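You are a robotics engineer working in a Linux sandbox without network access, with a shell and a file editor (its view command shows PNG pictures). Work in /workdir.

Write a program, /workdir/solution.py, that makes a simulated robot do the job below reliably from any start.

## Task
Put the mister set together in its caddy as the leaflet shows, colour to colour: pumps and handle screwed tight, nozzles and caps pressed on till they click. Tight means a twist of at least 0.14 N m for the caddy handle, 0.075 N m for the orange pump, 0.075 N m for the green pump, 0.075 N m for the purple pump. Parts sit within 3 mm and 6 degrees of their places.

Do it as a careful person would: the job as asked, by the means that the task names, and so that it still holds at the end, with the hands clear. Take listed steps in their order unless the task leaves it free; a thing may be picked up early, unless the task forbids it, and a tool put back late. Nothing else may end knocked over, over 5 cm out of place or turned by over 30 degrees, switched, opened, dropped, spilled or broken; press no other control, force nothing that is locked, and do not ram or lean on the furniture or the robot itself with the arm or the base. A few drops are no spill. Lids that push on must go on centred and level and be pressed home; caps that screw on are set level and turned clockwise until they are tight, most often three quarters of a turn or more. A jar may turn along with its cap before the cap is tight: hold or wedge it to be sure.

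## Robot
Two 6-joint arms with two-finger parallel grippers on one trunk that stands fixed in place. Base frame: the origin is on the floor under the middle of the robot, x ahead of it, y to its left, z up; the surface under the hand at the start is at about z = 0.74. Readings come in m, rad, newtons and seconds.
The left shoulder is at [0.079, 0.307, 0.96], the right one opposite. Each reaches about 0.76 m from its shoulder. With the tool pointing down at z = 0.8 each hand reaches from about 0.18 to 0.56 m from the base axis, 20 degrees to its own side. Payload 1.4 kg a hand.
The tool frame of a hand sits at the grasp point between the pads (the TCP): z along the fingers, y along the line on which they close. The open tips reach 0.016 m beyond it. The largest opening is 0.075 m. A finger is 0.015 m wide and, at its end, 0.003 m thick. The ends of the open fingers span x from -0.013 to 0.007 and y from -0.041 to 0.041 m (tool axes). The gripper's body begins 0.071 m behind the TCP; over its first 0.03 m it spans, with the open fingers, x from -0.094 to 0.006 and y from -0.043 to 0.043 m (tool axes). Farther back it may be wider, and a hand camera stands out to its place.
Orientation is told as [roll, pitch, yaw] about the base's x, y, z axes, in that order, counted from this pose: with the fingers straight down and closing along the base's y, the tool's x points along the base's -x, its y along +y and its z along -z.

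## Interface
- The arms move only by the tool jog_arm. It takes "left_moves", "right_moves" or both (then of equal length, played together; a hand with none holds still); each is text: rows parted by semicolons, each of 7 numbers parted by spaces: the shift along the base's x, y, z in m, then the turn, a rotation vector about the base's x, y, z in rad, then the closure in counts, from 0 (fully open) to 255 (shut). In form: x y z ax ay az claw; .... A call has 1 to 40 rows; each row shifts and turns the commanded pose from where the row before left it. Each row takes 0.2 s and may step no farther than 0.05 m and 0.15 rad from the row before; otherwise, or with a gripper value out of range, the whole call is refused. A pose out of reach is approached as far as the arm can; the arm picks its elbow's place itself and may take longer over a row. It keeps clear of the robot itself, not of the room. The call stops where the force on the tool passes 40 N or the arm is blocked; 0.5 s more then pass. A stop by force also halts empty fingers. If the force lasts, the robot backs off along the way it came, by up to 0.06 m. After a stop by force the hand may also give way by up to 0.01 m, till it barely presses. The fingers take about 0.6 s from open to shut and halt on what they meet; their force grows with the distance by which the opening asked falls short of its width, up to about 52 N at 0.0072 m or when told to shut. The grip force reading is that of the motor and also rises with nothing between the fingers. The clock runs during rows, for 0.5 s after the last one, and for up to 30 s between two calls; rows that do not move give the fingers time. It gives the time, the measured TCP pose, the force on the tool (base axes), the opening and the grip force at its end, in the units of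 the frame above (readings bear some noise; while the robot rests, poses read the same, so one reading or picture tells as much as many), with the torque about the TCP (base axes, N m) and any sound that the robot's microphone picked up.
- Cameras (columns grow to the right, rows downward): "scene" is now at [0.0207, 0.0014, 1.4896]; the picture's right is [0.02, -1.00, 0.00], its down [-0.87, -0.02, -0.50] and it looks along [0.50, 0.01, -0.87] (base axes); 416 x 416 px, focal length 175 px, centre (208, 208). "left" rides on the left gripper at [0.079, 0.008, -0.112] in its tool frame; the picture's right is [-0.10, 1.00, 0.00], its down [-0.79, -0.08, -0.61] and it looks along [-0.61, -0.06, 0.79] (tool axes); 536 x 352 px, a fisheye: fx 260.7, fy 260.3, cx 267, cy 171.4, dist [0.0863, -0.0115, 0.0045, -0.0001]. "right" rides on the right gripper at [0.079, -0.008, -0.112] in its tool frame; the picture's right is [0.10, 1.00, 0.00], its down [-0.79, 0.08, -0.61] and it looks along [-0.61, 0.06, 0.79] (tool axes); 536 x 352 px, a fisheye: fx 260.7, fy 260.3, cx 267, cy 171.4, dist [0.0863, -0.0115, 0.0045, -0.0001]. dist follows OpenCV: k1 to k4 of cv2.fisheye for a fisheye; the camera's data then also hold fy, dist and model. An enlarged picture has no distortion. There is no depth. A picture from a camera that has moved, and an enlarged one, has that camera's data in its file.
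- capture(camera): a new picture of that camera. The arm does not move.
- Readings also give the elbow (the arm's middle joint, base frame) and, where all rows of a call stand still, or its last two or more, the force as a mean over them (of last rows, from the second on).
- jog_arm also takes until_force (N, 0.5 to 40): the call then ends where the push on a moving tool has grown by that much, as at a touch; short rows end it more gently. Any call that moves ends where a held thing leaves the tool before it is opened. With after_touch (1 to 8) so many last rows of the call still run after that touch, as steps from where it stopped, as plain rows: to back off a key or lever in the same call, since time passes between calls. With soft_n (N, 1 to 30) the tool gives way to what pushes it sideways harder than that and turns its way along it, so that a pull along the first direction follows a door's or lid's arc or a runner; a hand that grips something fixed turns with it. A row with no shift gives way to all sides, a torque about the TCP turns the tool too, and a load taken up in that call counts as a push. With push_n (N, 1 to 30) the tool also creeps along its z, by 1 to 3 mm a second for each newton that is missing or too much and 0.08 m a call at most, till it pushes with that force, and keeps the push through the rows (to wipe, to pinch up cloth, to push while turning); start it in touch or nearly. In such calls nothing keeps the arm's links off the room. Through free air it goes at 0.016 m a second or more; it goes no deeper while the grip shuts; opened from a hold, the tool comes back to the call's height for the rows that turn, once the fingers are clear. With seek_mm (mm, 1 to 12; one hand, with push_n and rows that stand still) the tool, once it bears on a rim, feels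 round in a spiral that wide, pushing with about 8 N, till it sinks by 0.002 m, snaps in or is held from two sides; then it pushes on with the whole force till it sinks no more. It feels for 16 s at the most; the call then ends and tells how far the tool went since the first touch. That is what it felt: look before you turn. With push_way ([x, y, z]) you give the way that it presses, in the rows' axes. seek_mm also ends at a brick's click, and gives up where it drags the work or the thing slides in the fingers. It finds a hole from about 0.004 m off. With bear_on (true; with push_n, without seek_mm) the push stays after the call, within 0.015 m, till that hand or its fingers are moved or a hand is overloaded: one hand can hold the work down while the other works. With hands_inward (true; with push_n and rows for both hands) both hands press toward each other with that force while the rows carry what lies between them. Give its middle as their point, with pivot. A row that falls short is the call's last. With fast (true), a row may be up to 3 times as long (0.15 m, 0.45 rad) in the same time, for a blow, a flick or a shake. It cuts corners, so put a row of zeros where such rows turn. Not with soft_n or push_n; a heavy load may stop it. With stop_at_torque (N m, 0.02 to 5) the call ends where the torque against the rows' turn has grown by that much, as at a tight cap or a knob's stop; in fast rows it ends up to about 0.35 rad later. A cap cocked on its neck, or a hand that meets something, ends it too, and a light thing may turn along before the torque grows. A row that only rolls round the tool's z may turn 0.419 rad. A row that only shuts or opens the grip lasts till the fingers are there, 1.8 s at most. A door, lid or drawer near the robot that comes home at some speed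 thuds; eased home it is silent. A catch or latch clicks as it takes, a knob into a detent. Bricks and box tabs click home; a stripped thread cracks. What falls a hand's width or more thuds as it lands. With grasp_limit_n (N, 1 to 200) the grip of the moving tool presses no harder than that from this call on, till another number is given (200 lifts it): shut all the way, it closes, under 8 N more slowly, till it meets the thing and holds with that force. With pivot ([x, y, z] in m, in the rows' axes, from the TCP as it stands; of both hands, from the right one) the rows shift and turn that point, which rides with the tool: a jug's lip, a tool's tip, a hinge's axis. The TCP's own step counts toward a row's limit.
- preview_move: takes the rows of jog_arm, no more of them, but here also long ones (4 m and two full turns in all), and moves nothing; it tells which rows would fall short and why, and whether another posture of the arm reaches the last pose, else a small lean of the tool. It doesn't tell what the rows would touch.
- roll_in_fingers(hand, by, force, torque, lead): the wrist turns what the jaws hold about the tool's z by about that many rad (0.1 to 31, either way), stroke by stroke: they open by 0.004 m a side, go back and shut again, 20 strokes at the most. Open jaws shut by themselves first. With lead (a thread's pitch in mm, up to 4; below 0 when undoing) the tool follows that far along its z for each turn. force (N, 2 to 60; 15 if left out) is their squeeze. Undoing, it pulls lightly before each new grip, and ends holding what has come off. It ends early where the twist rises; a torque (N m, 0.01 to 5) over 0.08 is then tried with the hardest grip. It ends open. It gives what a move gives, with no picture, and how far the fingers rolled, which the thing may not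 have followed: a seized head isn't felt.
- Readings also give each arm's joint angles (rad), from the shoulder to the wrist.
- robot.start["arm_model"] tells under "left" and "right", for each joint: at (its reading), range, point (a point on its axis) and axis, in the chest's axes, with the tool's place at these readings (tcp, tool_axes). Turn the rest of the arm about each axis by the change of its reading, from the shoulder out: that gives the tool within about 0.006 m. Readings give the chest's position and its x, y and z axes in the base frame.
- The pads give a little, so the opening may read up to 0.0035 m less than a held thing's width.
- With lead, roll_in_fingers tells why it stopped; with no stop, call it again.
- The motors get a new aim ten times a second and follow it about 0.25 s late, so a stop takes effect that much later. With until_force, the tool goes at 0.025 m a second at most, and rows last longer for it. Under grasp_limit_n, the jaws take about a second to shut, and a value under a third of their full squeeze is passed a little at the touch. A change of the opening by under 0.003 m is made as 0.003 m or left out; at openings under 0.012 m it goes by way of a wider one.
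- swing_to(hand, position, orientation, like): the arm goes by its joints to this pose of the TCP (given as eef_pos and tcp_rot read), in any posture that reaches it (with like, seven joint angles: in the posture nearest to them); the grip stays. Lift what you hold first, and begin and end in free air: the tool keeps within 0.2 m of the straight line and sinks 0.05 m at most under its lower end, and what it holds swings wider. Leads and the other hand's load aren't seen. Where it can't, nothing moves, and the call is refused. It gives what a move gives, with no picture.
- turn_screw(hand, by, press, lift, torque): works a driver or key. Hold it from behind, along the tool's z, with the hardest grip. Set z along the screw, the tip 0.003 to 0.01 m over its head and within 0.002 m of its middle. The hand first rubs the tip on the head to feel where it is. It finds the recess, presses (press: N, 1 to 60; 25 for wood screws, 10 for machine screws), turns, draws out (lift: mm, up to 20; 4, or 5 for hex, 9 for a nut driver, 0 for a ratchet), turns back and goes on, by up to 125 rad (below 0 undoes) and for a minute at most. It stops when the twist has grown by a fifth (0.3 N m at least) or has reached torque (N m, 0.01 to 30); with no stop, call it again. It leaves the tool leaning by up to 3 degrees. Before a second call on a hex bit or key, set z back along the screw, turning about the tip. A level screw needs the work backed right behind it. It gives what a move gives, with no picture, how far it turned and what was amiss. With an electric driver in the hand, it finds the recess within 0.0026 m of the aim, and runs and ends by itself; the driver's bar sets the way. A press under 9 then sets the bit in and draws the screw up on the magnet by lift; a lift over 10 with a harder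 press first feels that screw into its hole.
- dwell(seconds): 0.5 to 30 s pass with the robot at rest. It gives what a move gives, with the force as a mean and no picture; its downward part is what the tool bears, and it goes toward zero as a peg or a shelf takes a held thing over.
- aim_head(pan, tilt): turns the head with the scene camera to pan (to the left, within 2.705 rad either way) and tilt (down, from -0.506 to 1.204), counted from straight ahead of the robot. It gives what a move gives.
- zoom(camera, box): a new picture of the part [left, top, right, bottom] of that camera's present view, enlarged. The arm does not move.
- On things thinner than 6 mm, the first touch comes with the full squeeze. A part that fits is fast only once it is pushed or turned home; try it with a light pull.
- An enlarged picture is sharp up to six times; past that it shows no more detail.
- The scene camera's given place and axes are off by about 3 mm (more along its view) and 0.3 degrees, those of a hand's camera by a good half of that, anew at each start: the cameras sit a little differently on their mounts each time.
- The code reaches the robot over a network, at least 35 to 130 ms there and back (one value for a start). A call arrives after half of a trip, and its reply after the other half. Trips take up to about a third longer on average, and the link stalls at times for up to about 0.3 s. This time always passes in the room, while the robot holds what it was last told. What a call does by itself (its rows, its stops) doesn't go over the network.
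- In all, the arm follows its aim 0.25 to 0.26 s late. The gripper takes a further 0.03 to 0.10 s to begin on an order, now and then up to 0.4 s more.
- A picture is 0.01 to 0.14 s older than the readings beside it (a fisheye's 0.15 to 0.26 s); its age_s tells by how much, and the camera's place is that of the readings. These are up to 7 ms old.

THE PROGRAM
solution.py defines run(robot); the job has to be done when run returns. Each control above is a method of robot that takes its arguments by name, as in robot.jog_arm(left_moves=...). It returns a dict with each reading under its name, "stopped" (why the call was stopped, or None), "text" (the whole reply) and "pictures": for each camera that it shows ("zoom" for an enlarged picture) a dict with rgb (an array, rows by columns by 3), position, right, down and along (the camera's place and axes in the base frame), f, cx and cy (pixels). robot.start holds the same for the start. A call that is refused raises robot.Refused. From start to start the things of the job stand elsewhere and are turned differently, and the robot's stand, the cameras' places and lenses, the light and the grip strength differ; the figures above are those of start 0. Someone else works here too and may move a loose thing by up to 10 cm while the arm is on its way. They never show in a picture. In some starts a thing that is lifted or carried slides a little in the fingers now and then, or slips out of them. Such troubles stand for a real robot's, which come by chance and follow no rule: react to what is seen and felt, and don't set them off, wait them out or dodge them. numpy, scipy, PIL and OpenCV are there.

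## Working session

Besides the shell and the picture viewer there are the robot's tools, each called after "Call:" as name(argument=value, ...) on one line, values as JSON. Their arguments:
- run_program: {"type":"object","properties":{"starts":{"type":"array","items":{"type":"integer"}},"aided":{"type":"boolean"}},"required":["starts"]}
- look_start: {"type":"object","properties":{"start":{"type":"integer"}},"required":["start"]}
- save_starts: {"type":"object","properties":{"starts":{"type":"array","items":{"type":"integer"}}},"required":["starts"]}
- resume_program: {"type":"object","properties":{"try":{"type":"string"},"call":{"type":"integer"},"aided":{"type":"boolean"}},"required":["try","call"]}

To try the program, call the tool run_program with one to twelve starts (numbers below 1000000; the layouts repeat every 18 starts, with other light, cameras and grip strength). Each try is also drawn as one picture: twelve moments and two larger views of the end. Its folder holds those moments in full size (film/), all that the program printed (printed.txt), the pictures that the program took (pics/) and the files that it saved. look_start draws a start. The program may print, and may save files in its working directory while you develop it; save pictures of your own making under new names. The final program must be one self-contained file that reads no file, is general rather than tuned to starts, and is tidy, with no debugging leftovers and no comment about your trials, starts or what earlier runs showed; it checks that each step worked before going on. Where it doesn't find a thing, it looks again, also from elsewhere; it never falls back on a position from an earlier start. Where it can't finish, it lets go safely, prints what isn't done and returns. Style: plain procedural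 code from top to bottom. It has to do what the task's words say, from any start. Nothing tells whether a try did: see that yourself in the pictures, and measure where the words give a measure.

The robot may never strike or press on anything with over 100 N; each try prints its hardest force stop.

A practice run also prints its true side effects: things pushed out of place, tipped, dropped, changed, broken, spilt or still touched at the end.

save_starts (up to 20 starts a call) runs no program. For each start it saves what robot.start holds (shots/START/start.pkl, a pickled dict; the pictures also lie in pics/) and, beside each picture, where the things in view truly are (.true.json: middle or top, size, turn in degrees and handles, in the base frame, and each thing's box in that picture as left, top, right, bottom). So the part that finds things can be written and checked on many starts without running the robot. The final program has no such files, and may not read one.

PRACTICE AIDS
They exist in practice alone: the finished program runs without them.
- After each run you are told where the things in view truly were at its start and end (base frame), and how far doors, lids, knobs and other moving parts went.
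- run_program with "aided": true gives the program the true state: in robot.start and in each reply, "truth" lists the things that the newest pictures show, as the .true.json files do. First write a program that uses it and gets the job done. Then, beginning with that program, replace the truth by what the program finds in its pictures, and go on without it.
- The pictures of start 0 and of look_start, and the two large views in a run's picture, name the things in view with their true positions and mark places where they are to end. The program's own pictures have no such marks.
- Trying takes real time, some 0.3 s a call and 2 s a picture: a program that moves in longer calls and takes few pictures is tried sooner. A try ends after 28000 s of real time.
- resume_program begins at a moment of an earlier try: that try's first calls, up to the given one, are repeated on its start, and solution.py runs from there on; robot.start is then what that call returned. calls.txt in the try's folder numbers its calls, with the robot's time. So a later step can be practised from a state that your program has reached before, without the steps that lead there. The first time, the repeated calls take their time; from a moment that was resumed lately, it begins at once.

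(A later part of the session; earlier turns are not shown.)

```bash
cd /workdir && ls && wc -l src/*.py
```

```text
exp
pics
runs
shots
solution.py
src
src_bak_039
src_bak_040
src_bak_042
src_bak_043
src_bak_044
src_bak_046
src_bak_050
src_bak_052
src_bak_053
src_bak_057
src_bak_058
src_bak_062
start0
tmp
tools
    72 src/dev.py
    68 src/devhook.py
    41 src/kin.py
   236 src/p1_geometry.py
   167 src/p2_motion.py
   145 src/p3_shapes.py
   195 src/p4_vision.py
    88 src/p5_calibration.py
   177 src/p6_planning.py
   504 src/p7_survey.py
   460 src/p8_handling.py
   594 src/p9_assembly.py
    33 src/vis.py
  2780 total
```

```bash
cd /workdir && cat src/p7*.py
```

```text
# ---------------------------------------------------------------- finding things in a picture

AREA = np.array([[0.17, -0.52], [0.88, 0.52]])  # ahead and to the left, as the head faces at the start
TILE = 76
# For each colour, against the table's white: the range of hue, the least chroma and the most brightness.
TINTS = {'orange': (0.35, 0.95, 0.25, 1), 'green': (2.15, 2.95, 0.16, 1), 'purple': (-1.4, -0.65, 0.16, 1),
         'wood': (0.95, 1.5, 0.2, 1), 'yellow': (0.95, 1.7, 0.2, 1), 'brown': (0.1, 0.95, 0.1, -0.5), 'steel': (-4, 4, 0, -0.3)}
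# The parts in the order in which they are put in, with their kinds and colours.
PARTS = {'funnel': ('funnel', 'steel'),
         **{'%s %s' % (colour, kind): (kind, colour) for kind in ('bottle', 'pump', 'nozzle', 'cap') for colour in COLOURS},
         'handle': ('handle', 'brown')}
STEPS = ('funnel', 'bottle', 'pump', 'nozzle', 'cap', 'handle')


def overview():
    """One sharp picture of the work area, pieced together from enlarged pictures of the scene camera."""
    lens, pose = world['lens']['scene'], camera_now('scene')
    whole = {'to camera': inverse(pose), 'f': lens['f'], 'centre': np.array([lens['cx'], lens['cy']])}
    corners = list(itertools.product(*AREA.T, (world['table'], world['table'] + 0.06)))
    corners = project(whole, apply(world['facing'], corners))
    size = np.array(lens['rgb'].shape[1::-1])
    counts = np.minimum(np.ceil(np.ptp(corners, axis=0) / TILE), size // TILE).astype(int)
    first = np.clip((corners.min(0) + corners.max(0) - counts * TILE) / 2, 0, size - counts * TILE).astype(int)
    tiles = [[world['robot'].zoom(camera='scene', box=[int(v) for v in (left, top, left + TILE, top + TILE)])['pictures']['zoom']
              for left in first[0] + TILE * np.arange(counts[0])] for top in first[1] + TILE * np.arange(counts[1])]
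    corner = tiles[0][0]
    return with_shades({'camera': 'scene', 'rgb': np.vstack([np.hstack([tile['rgb'] for tile in row]) for row in tiles]),
                        'f': corner['f'], 'centre': np.array([corner['cx'], corner['cy']]) - 0.5,
                        'eye': pose[:3, 3], 'to camera': inverse(pose)})


def tint(view, colour):
    """Which pixels have a colour."""
    if 'tints' not in view:
        shades = np.log(view['smooth'] + 4) - view['white']
        warm, yellow = shades[..., 0] - shades[..., 1], shades[..., 1] - shades[..., 2]
        hue, chroma, bright = np.arctan2(yellow, warm), np.hypot(warm, yellow), shades.mean(2)
        view['tints'] = {name: ((hue > low) & (hue < high) & (chroma > least) & (bright < most)).astype(np.float32)
                         for name, (low, high, least, most) in TINTS.items()}
        view['tints']['steel'] *= chroma < 0.25
        even = cv2.morphologyEx(bright, cv2.MORPH_GRADIENT, np.ones((5, 5), np.uint8)) < 0.25
        view['tints']['white'] = ((chroma < 0.1) & (bright > -0.75) & even).astype(np.uint8)
        view['tints']['orange'] += view['tints']['yellow'] * (view['smooth'][..., 0] > 245)  # glare turns orange yellow
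    return view['tints'][colour]


def in_area(points):
    local = apply(inverse(world['facing']), points)[..., :2]
    return ((local > AREA[0]) & (local < AREA[1])).all(-1)


def table_grid(spacing):
    ahead, left = np.meshgrid(*(np.arange(low, high, spacing) for low, high in AREA.T))
    return apply(world['facing'], np.c_[ahead.ravel(), left.ravel(), np.full(ahead.size, world['table'])])


def outside(outline_points, points):
    """How far points lie outside an outline, seen from above; below zero inside it."""
    return np.array([-cv2.pointPolygonTest(outline_points, (float(x), float(y)), True) for x, y, _ in points])


def find_table(view):
    """The outline of the table's top: the largest white stretch in a picture."""
    mask = cv2.morphologyEx(tint(view, 'white'), cv2.MORPH_OPEN, np.ones((9, 9), np.uint8))
    border = max(cv2.findContours(mask, cv2.RETR_EXTERNAL, cv2.CHAIN_APPROX_NONE)[0], key=cv2.contourArea)[::5, 0]
    points = on_level(view, border, world['table'])
    return cv2.convexHull(points[~behind_arms(view, points), :2].astype(np.float32))


def colour_marks(kind):
    """Points on a block with the colour that they have (weight 1) or lack (weight -1)."""
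    if kind == 'caddy':
        marks = [(colour, ring([*place, RING_TOP], 22 * MM, 0.012)[0], 1) for colour, place in SOCKETS.items()]
        return marks + [('wood', np.vstack([ring([*FUNNEL_HOLE, CADDY_TOP], r, 1)[0] for r in (0.014, 0.028)]), 1)]
    if kind == 'rack':
        along = np.linspace(-0.105, 0.105, 8)
        return [('wood', np.array([(x, y, z) for y in along for x, z in ((-0.034, 0.008), (-0.016, 0.07), (0.016, 0.07))]), 1),
                ('wood', np.array([(x, y, z) for y in along for x, z in ((-0.052, 0), (0.036, 0.07))]), -1)]
    pictures = [(0, y, z) for y in (-0.112, -0.136, -0.16) for z in (0.022, 0.05, 0.078)] + [(0, y, 0.032) for y in (-0.02, 0, 0.02)]
    paper = [(0, y, z) for y in (-0.19, -0.08, -0.05, 0.06) for z in (0.02, 0.05, 0.08)]
    return [('wood', np.array(pictures), 1), ('wood', np.array(paper), -1)]


def find_block(view, kind, spots, yaws):
    """The pose near one of the spots and yaws at which a block best shows in a picture, and how well it shows."""
    others = [thing for thing in others_than(kind) if thing['state'] == 'loose']
    for thing in others:
        spots = spots[distance_to(thing, spots + UP * 0.005) > 0.03]
    lean = turn([0, LEAFLET_LEAN if kind == 'leaflet' else 0, 0])
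    scores = np.zeros((len(yaws), len(spots)))
    for colour, points, weight in colour_marks(kind):
        blurred = cv2.GaussianBlur(tint(view, colour), (0, 0), 2.5)
        for k, yaw in enumerate(yaws):
            scores[k] += weight * sample(blurred, project(view, spots[:, None] + apply(turn(UP * yaw) @ lean, points))).mean(1)
    best = (0.0, None)
    for _ in range(8):
        k, j = np.unravel_index(np.argmax(scores), scores.shape)
        scores[np.ix_(np.cos(yaws - yaws[k]) > 0.99, length(spots - spots[j]) < 0.02)] = -1
        frame = shift(spots[j]) @ turn(UP * yaws[k])
        solids = others_than(kind) if kind != 'caddy' else others + carried_by_caddy(frame)
        pose, share, _ = fit(view, [(kind, np.eye(4))], frame @ lean, frame, [0.01, 0.01, 0, 0, 0, 0.1], 0.01, solids)
        if share > best[0]:
            best = (share, pose)
    return best


def carried_by_caddy(pose):
    """The parts that have been set, as they would stand with the caddy at a pose."""
    return [dict(thing, pose=pose @ inverse(things['caddy']['pose']) @ thing['pose'])
            for thing in things.values() if thing['state'] != 'loose']


def at_rest(kind, point, yaw, tilt):
    """The pose of a part that rests on a level top, with the middle of its coloured stretch over a point of that top."""
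    z, r = SHAPES[kind]['profile'].T
    pose = turn(UP * yaw) @ turn([0, tilt, 0])
    over = apply(pose, UP * SHAPES[kind]['coloured'].mean()) * [1, 1, 0]
    return shift(point - over + UP * (r * np.sin(tilt) - z * np.cos(tilt)).max()) @ pose


def colour_share(view, name, pose):
    """How well a picture shows a part's colour where it would be at a pose, and not beside it."""
    kind, colour = PARTS[name]
    axis, radius = coloured_axis(kind, pose, 7), SHAPES[kind]['radius']
    coloured = 0.0
    for part in (0.6, 0.9):
        inner = (axis[1:-1, None] + ring(0, part * radius, 1)[0] @ pose[:3, :3].T).reshape(-1, 3)
        inner = inner[in_picture(view, project(view, inner)) & ~hidden(view, inner, others_than(name), MM)]
        if len(inner) >= 10:
            tinted = sample(tint(view, colour), project(view, inner)[None]).mean()
            coloured = max(coloured, min(1.0, tinted / 0.6) * min(1.0, 0.7 + len(inner) / 150))
    sight = unit(view['eye'] - axis[3])
    across = unit(np.cross(pose[:3, 2], sight))
    along = np.cross(sight, across)
    half = np.ptp(SHAPES[kind]['coloured']) / 2 * abs(along @ pose[:3, 2]) + radius * abs(sight @ pose[:3, 2])
    sides = axis + np.array([[across], [-across]]) * (radius + 4 * MM)
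    ends = np.linspace(axis[3] - across * radius, axis[3] + across * radius, 9)[1:-1] + np.array([[along], [-along]]) * (half + 5 * MM)
    spills = sample(tint(view, colour), project(view, np.vstack([sides, ends]))).mean(1) * (colour in COLOURS)
    return coloured * (1 - 0.5 * spills[:2].mean()) * (1 - 0.22 * spills[2:].max())


def fit_resting(view, name, pose, reach, doubt, known=False):
    """Fit a resting part to a picture, within reach of a pose that is off by about doubt.

    Gives how well its lines and its colour show, and its pose. Clear lines alone will do for a part known to be there.
    """
    kind = PARTS[name][0]
    frame = shift(coloured_axis(kind, pose)[0]) @ turn(UP * heading(pose[:, 2]))
    spread = [doubt, doubt] + ([1.3 * MM, 0, 0.03, 30 * doubt] if is_lying(pose) else [1 * MM, 0.003, 0.003, 0])
    pose, share, _ = fit(view, [(kind, np.eye(4))], pose, frame, spread, reach, others_than(name))
    return share * max(colour_share(view, name, pose), 0.9 * known * share ** 2), pose


def forget(name):
    """Take a part off the map that is not where it was, and may have fallen."""
    del things[name]
    world['fallen'].add(name)
    world['searched'][name].clear()


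def footholds(view, points, fallen):
    """Where parts rest that would be at these points on the table: there, or on the rack's plate.

    Parts that have fallen may also be on top of the caddy or the rack.
    """
    on_table = np.c_[points[:, :2], np.full(len(points), world['table'])]
    slopes = (view['eye'] - points) / (view['eye'] - points)[:, 2:]
    feet = on_table
    for kind, height in (('rack', RACK_PLATE), ('caddy', CADDY_TOP), ('rack', RACK_TOP))[:3 if fallen else 1]:
        if kind in things:
            higher = on_table + slopes * height
            on_it = distance_to(things[kind], higher - UP * 3 * MM) < 0
            feet = np.vstack([higher[on_it], feet]) if height == RACK_TOP else np.where(on_it[:, None], higher, feet)
    return feet


def blobs(view, name, height, beyond):
    """The footholds of the clearest unexplained patches of a part's colour and size, taken to be at a height over them.

    They may lie so far beyond the outline of the table.
    """
    kind, colour = PARTS[name]
    middle = on_level(view, np.array(view['rgb'].shape[1::-1]) / 2, world['table'] + height)
    size = SHAPES[kind]['radius'] * view['f'] / np.clip(apply(view['to camera'], middle)[2], 0.1, 1.5)
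    mask = cv2.resize(tint(view, colour), None, fx=0.5, fy=0.5, interpolation=cv2.INTER_AREA)
    strength = cv2.GaussianBlur(mask, (0, 0), 0.3 * size) - cv2.GaussianBlur(mask, (0, 0), 0.8 * size)
    window = np.ones((int(size / 2) * 2 + 1,) * 2, np.uint8)
    rows, columns = np.nonzero((strength >= cv2.dilate(strength, window)) & (strength > 0.12))
    pixels, fallen = 2 * np.c_[columns, rows][np.argsort(-strength[rows, columns])] + 0.5, name in world['fallen']
    feet = footholds(view, on_level(view, pixels, world['table'] + height), fallen)
    feet = feet[in_area(feet) & (outside(world['top'], feet) < beyond)]
    alike = [other for other in others_than(name) if colour not in COLOURS or other['colour'] in (colour, None)]
    return feet[~hidden(view, feet + UP * height, alike, 0.0)][:5 + 3 * fallen]


def guesses(view, name):
    """Poses from which to fit a part: as it usually rests and, once it has gone missing, as it may have fallen."""
    kind = PARTS[name][0]
    poses = []
    if kind == 'funnel' and 'rack' in things:
        poses = [things['rack']['pose'] @ shift([0, y, FUNNEL_IN_RACK]) for y in RACK_HOLES]
    for tilt in SHAPES[kind]['tilts'][:None if name in world['fallen'] else 1 - bool(poses)]:
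        height = coloured_axis(kind, at_rest(kind, np.zeros(3), 0, tilt))[0, 2]
        for foot in blobs(view, name, height, 0.01 if view['camera'] == 'scene' else 0.2):
            poses += [at_rest(kind, foot, yaw, tilt) for yaw in (np.arange(0, 6.28, 0.35) if np.sin(tilt) > 0.5 else [0])]
    return poses


def find_part(view, name, hint):
    """The pose in which a part best fits a picture without standing in something else; a hint is a likely one."""
    kind, poses = PARTS[name][0], ([] if hint is None else [hint]) + guesses(view, name)
    reach, best = 0.8 * SHAPES[kind]['radius'], (0.0, None)
    for _ in range(2):
        for pose in poses:
            score, pose = fit_resting(view, name, pose, reach, reach)
            axis = coloured_axis(kind, pose, 3)
            if distance_to(things['caddy'], axis[1] - UP * CADDY_TOP) < 0:
                score *= 0.8  # the caddy's rings have the parts' colours
            if hint is not None and pose[:3, 2] @ hint[:3, 2] < -0.5:
                score -= 0.1
            if score > best[0] and all(distance_to(other, axis).min() > 4 * MM for other in others_than(name)):
                best = (score, pose)
        if best[0] < 0.35 or not is_lying(best[1]):
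            break
        poses = [about(coloured_axis(kind, best[1])[0], turn(UP * yaw)) @ best[1] @ shift(UP * along * reach)
                 for yaw in (-0.1, 0, 0.1, np.pi) for along in (-0.7, 0, 0.7)]
    return best


def out_of_sight(view, thing, others):
    """Whether other things hide most of a part's coloured stretch."""
    return hidden(dict(view, camera='scene'), coloured_axis(thing['kind'], thing['pose'], 5), others, 2 * MM).mean() > 0.7


def refit_resting(view, name):
    """Fit a part on the map to a picture, or find it nearby; forget it if it does not show though it should.

    Tells whether the part is in the picture's sight.
    """
    thing = things[name]
    if out_of_sight(view, thing, others_than(name)):
        return False
    score, pose = fit_resting(view, name, thing['pose'], 6 * MM, 2.5 * MM, True)
    if score < 0.7 or length(coloured_axis(thing['kind'], pose - thing['pose'])[0]) > 5 * MM:
        score, pose = max((score - 0.05, pose), find_part(view, name, pose), key=lambda found: found[0])
    if score < 0.45:
        forget(name)
        raise Trouble('the %s is not where it was' % name)
    thing['pose'] = pose
    return True


def find_parts(view, names, hints=None):
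    """Add those of the named parts that a picture shows, the clearest first; hints are likely poses for some of them."""
    tried = {}
    for needed in (0.82, 0.7, 0.6) if view['camera'] != 'scene' else (0.82, 0.72):
        for name in sorted(names, key=lambda name: -SHAPES[PARTS[name][0]]['radius']):
            if name not in things:
                if name not in tried or tried[name][0] != len(things):
                    tried[name] = (len(things), *find_part(view, name, (hints or {}).get(name)))
                _, score, pose = tried[name]
                if score > needed:
                    things[name] = dict(new_thing(PARTS[name][0], pose, PARTS[name][1]), score=score)
                    say('  found', name, '%.2f' % score, pose[:3, 3] * 1000, pose[:3, 2])


def find_clutter(view):
    """Take patches of colour that nothing known explains for low boxes."""
    mask = cv2.morphologyEx(sum(tint(view, colour) for colour in COLOURS), cv2.MORPH_OPEN, np.ones((5, 5), np.uint8))
    count, labels, stats, _ = cv2.connectedComponentsWithStats((mask[::3, ::3] > 0).astype(np.uint8))
    for label in range(1, count):
        if 30 < stats[label, cv2.CC_STAT_AREA] < 1000:
            points = on_level(view, 3 * np.argwhere(labels == label)[:, ::-1], world['table'] + 0.012)
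            points = points[~hidden(view, points, things.values(), 3 * MM)]
            if len(points) > 30:
                middle, size, angle = cv2.minAreaRect(points[:, :2].astype(np.float32))
                boxes = np.array([[(0, 0, 0.01), (size[0] / 2, size[1] / 2, 0.01)]])
                things['clutter %d' % label] = new_thing('clutter', standing_at([*middle, np.radians(angle)], world['table']), None, boxes)


def find_blocks(view):
    """Find the caddy, the rack and the leaflet, unless they still are where they were."""
    facing = heading(world['facing'][:, 0])
    spots = table_grid(0.008)
    spots = spots[in_picture(view, project(view, spots))]
    wooden = sample(cv2.GaussianBlur(tint(view, 'wood'), (0, 0), 12), project(view, spots + UP * 0.02)[None])[0] > 0.15
    for kind, where, yaws, needed in (('caddy', spots[wooden], np.arange(0, 6.28, 0.14), 0.65),
                                      ('rack', spots[wooden], facing + np.arange(-1.57, 1.57, 0.07), 0.5),
                                      ('leaflet', spots, facing + np.arange(-0.7, 0.7, 0.07), 0.45)):
        share = 0.0
        if kind in things:
            pose = things[kind]['pose']
            pose, share, _ = fit(view, [(kind, np.eye(4))], pose, shift(pose[:3, 3]), [0.01, 0.01, 0, 0, 0, 0.1], 0.01, others_than(kind))
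        if share < needed + 0.1 and len(where):
            share, pose = max((share, pose if share else None), find_block(view, kind, where, yaws), key=lambda found: found[0])
        say('  block', kind, '%.2f' % share)
        if share > needed and kind == 'caddy' and kind in things:
            set_caddy(pose)
        elif share > needed:
            things[kind] = new_thing(kind, pose)
    if 'caddy' not in things:
        raise Trouble('the caddy is not to be seen')


def drop_the_gone(view):
    """Forget loose parts that a picture should show but does not, and follow those that have shifted."""
    for name in [name for name in PARTS if name in things and things[name]['state'] == 'loose']:
        thing = things[name]
        axis = coloured_axis(thing['kind'], thing['pose'], 5)
        if in_picture(view, project(view, axis)).all() and not hidden(view, axis, others_than(name), 3 * MM).any():
            score, pose = fit_resting(view, name, thing['pose'], 8 * MM, 8 * MM)
            if score < 0.55 and not thing.get('out of sight'):
                forget(name)
            elif score > 0.8 and length(pose[:3, 3] - thing['pose'][:3, 3]) > 8 * MM:
                thing['pose'] = pose


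# ---------------------------------------------------------------- surveying the table

def missing():
    return [name for name in PARTS if name not in things]


def field():
    """The outline of the stretch on which the things of the job stand, and which therefore is table."""
    feet = [middle_of(thing)[None, :2] for name, thing in things.items() if name in PARTS and thing['state'] != 'held']
    feet += [apply(things[kind]['pose'], CORNERS * BLOCKS[kind][0, 1])[:, :2] for kind in ('caddy', 'rack') if kind in things]
    world['feet'] = cv2.convexHull(np.vstack([world.get('feet', feet[0]), *feet]).astype(np.float32))[:, 0]
    return world['feet']


def look_onto(points, weights, radius, axis=UP, floor=0.0):
    """A picture from the hand's camera that can best see some points, as nearly along an axis as may be."""
    middle = np.average(points, 0, weights)
    best = (0.0, None, None)
    for hand in HANDS:
        for q, eye in zip(*viewpoints(hand, middle, (0.22, 0.3, 0.38), 0.03, floor)):
            clear = ~hidden({'camera': 'scene', 'eye': eye}, points, [t for t in things.values() if t['boxes'] is not None
                                                                      or distance_to(t, middle) > 0.005], 2 * MM)
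            score = (weights @ clear) * (1 + abs(unit(eye - middle) @ axis)) / np.sqrt(length(eye - middle)) / (1 + 0.05 * q[5] ** 2)
            if score > best[0]:
                best = (score, hand, q)
    return look_from(best[1], best[2], middle, radius) if best[0] else None


def behind_arms(view, points):
    """Which points the robot's arms hide from the scene camera."""
    joints = [np.vstack([arm['point'][0], chain(arm, arm['q'])[1]]) for arm in arms.values()]
    links = np.vstack([np.linspace(own[:-1], own[1:], 8).reshape(-1, 3) for own in joints])
    return (length(np.cross(links - view['eye'], unit(points - view['eye'])[:, None])) < 0.06).any(1)


def unexplained(view, colour):
    """Points on the table at which a picture shows a colour that no known thing accounts for."""
    pixels = 4 * np.argwhere(cv2.erode(tint(view, colour), np.ones((3, 3), np.uint8))[::4, ::4] > 0)[:, ::-1]
    points = on_level(view, pixels, world['table'] + 0.012)
    points = points[in_area(points)]
    return points[~hidden(view, points, [t for t in things.values() if t['colour'] == colour or t['kind'] in ('caddy', 'leaflet')], 4 * MM)]


def hiding_places(view, name):
    """Points at which a part that a picture does not show may be, and how likely each is."""
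    kind, colour = PARTS[name]
    height = coloured_axis(kind, at_rest(kind, np.zeros(3), 0, SHAPES[kind]['tilts'][0]))[0, 2]
    points = table_grid(0.012) + UP * height
    covered = hidden(view, points, others_than('leaflet'), -1 * MM) & (outside(world['top'], points) < 0)
    points = points[covered | behind_arms(view, points) | ~in_picture(view, project(view, points))]
    points = points[np.min([distance_to(thing, points) for thing in things.values()], axis=0) > 3 * MM]
    traces, patches = unexplained(view, colour), blobs(view, name, height, 0.2) + UP * height
    traces = traces[outside(field(), traces) < 0.03]
    traces = traces[::len(traces) // 200 + 1]
    weights = np.r_[np.ones(len(points)), np.full(len(traces), min(5.0, 60 / (len(traces) + 1))), np.full(len(patches), 25.0)]
    points = np.vstack([points, traces, patches])
    return points, weights * np.exp(-np.maximum(outside(field(), points), 0) / 0.08)


def in_full_view(view, name):
    points = load_balls(things[name]['kind'], things[name]['pose'])[:, :3]
    return in_picture(view, project(view, points), 20).all() and not hidden(view, points, [], MM).any()


def hunt(name, points, weights, count):
    """Look for a part with the hands' cameras, at the likeliest points first, and less so where it has been sought before.

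    The tall handle may stand in any hidden place till it has been found, so till then the hands stay above its top.
    """
    for spot in world['searched'][name]:
        weights = weights * np.where(length(points - spot) < 0.07, 0.25, 1)
    for _ in range(count):
        if name in things or not len(points):
            return
        near = length(points[:, None] - points[weights > 0.2 * weights.max()]) < 0.07
        near = near[:, np.argmax(weights @ near)]
        world['searched'][name].append(np.average(points[near], 0, weights[near]))
        view = look_onto(points[near], weights[near], 0.13, floor=0.0 if 'handle' in things else SHAPES['handle']['height'] - 0.015)
        if view:
            sought = missing()
            find_parts(view, sought)
            for found in [found for found in sought if found in things]:
                things[found].update({'out of sight': True, 'seen closely': True})
                if things[found]['score'] < 0.75 or not in_full_view(view, found):
                    look_closely(found)
            weights = weights * np.where(in_picture(view, project(view, points), 20) & ~hidden(view, points, things.values(), MM), 0.02, 1)
        weights[near] *= 0.4


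def close_view(name, radius, axis=UP):
    """A picture of a part from close by, if either camera can get one."""
    middle = coloured_axis(things[name]['kind'], things[name]['pose'])[0]
    return look_onto(np.vstack([middle, ring(middle, 0.02, 1)[0]]), np.r_[6.0, np.ones(12)], radius, axis)


def look_closely(name):
    """See from close by how a part rests, or else take it off the map. Tells whether it is there."""
    view, thing = close_view(name, 0.09), things.pop(name)
    if view:
        find_parts(view, missing(), {name: thing['pose']})
    if name in things:
        things[name].update({'out of sight': thing.get('out of sight'), 'seen closely': True})
    return name in things


def shows_mouth(view, kind, pose, end):
    """Whether a picture shows a dark opening in a part's end at a height along its axis."""
    inner, outer = (sample(view['shades'], project(view, apply(pose, ring(UP * end, MOUTHS[kind] + off, 1)[0]))[None])[0, :, 3]
                    for off in (-1.1 * MM, 1.1 * MM))
    say('   mouth %.3f' % np.median(outer - inner))
    return np.median(outer - inner) > 0.15


def find_mouth(name):
    """Tell which way a nozzle or cap points, by looks from above and along its axis."""
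    thing = things[name]
    kind, height = thing['kind'], SHAPES[thing['kind']]['height']
    turns = [(0, 0)] + [(yaw, np.pi / 2) for yaw in np.linspace(0, np.pi, 12, endpoint=False)]
    scores, axis = np.zeros(len(turns)), UP
    for count in range(4):
        view = close_view(name, thing['extent'] + 12 * MM, 10 * axis)
        if not view:
            break
        foot = middle_of(thing) - UP * (SHAPES[kind]['radius'] if is_lying(thing['pose']) else height / 2)
        fits = [fit_resting(view, name, at_rest(kind, foot, yaw, tilt), 8 * MM, 5 * MM) for yaw, tilt in turns]
        scores += [score for score, _ in fits]
        score, pose = fits[np.argmax(scores)]
        axis, facing = pose[:3, 2], unit(view['eye'] - foot) @ pose[:3, 2]
        say('   mouth view', count, 'facing %.2f' % facing, scores)
        if score < 0.5:
            break
        thing['pose'] = pose
        if abs(facing) > (0.5 if is_lying(pose) and count else 0.9 - 0.08 * count):
            if shows_mouth(view, kind, pose, height * (facing > 0)) == (facing > 0):
                thing['pose'] = pose @ about(thing['middle'], turn([0, np.pi, 0]))
            thing.update({'way up': thing['pose'][:3, 2], 'seen closely': True})
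            say('   way up', thing['way up'])
            return
    forget(name)
    raise Trouble('the %s does not show which way it points' % name)


def survey(names, count):
    """Bring the map of the table up to date, and look from elsewhere for those of the named parts that do not show."""
    for hand in HANDS:
        park(hand)
    view = overview()
    for name in [name for name in things if name.startswith('clutter')]:
        del things[name]
    world['top'] = find_table(view)
    find_blocks(view)
    drop_the_gone(view)
    find_parts(view, missing())
    for name, places in [(name, hiding_places(view, name)) for name in names if name not in things]:
        hunt(name, *places, count)
    find_clutter(view)


def scene_caddy(near):
    """The caddy's pose as the scene camera sees it near a pose."""
    pose, share, _ = fit(look('scene', near[:3, 3], 0.15), [('caddy', np.eye(4))], near, near, [0.02, 0.02, 0, 0, 0, 0.1], 0.02,
                         others_than('caddy'))
    if share < 0.6:
        raise Trouble('the caddy has moved')
    return pose


def get_ready():
    """Map the table, calibrate both arms on the caddy, and bring the scene camera into line with them."""
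    world.update({'sightings': [], 'scene fix': np.eye(4), 'table': 0.74})
    world.pop('feet', None)
    things.clear()
    for arm in arms.values():
        arm['errors'] = USUAL_ERRORS.copy()
    survey([], 0)
    seen = scene_caddy(things['caddy']['pose'])
    for hand in HANDS:
        sight_caddy(hand, 8)
    park(HANDS[-1])
    if length(six_of(inverse(seen) @ scene_caddy(seen)) * [1, 1, 1, 0, 0, 0.1]) > 1.5 * MM:
        raise Trouble('the caddy has moved')
    world['scene fix'] = things['caddy']['pose'] @ inverse(seen)
    for thing in others_than('caddy'):
        thing['pose'] = world['scene fix'] @ thing['pose']
    survey(PARTS, 3)
```

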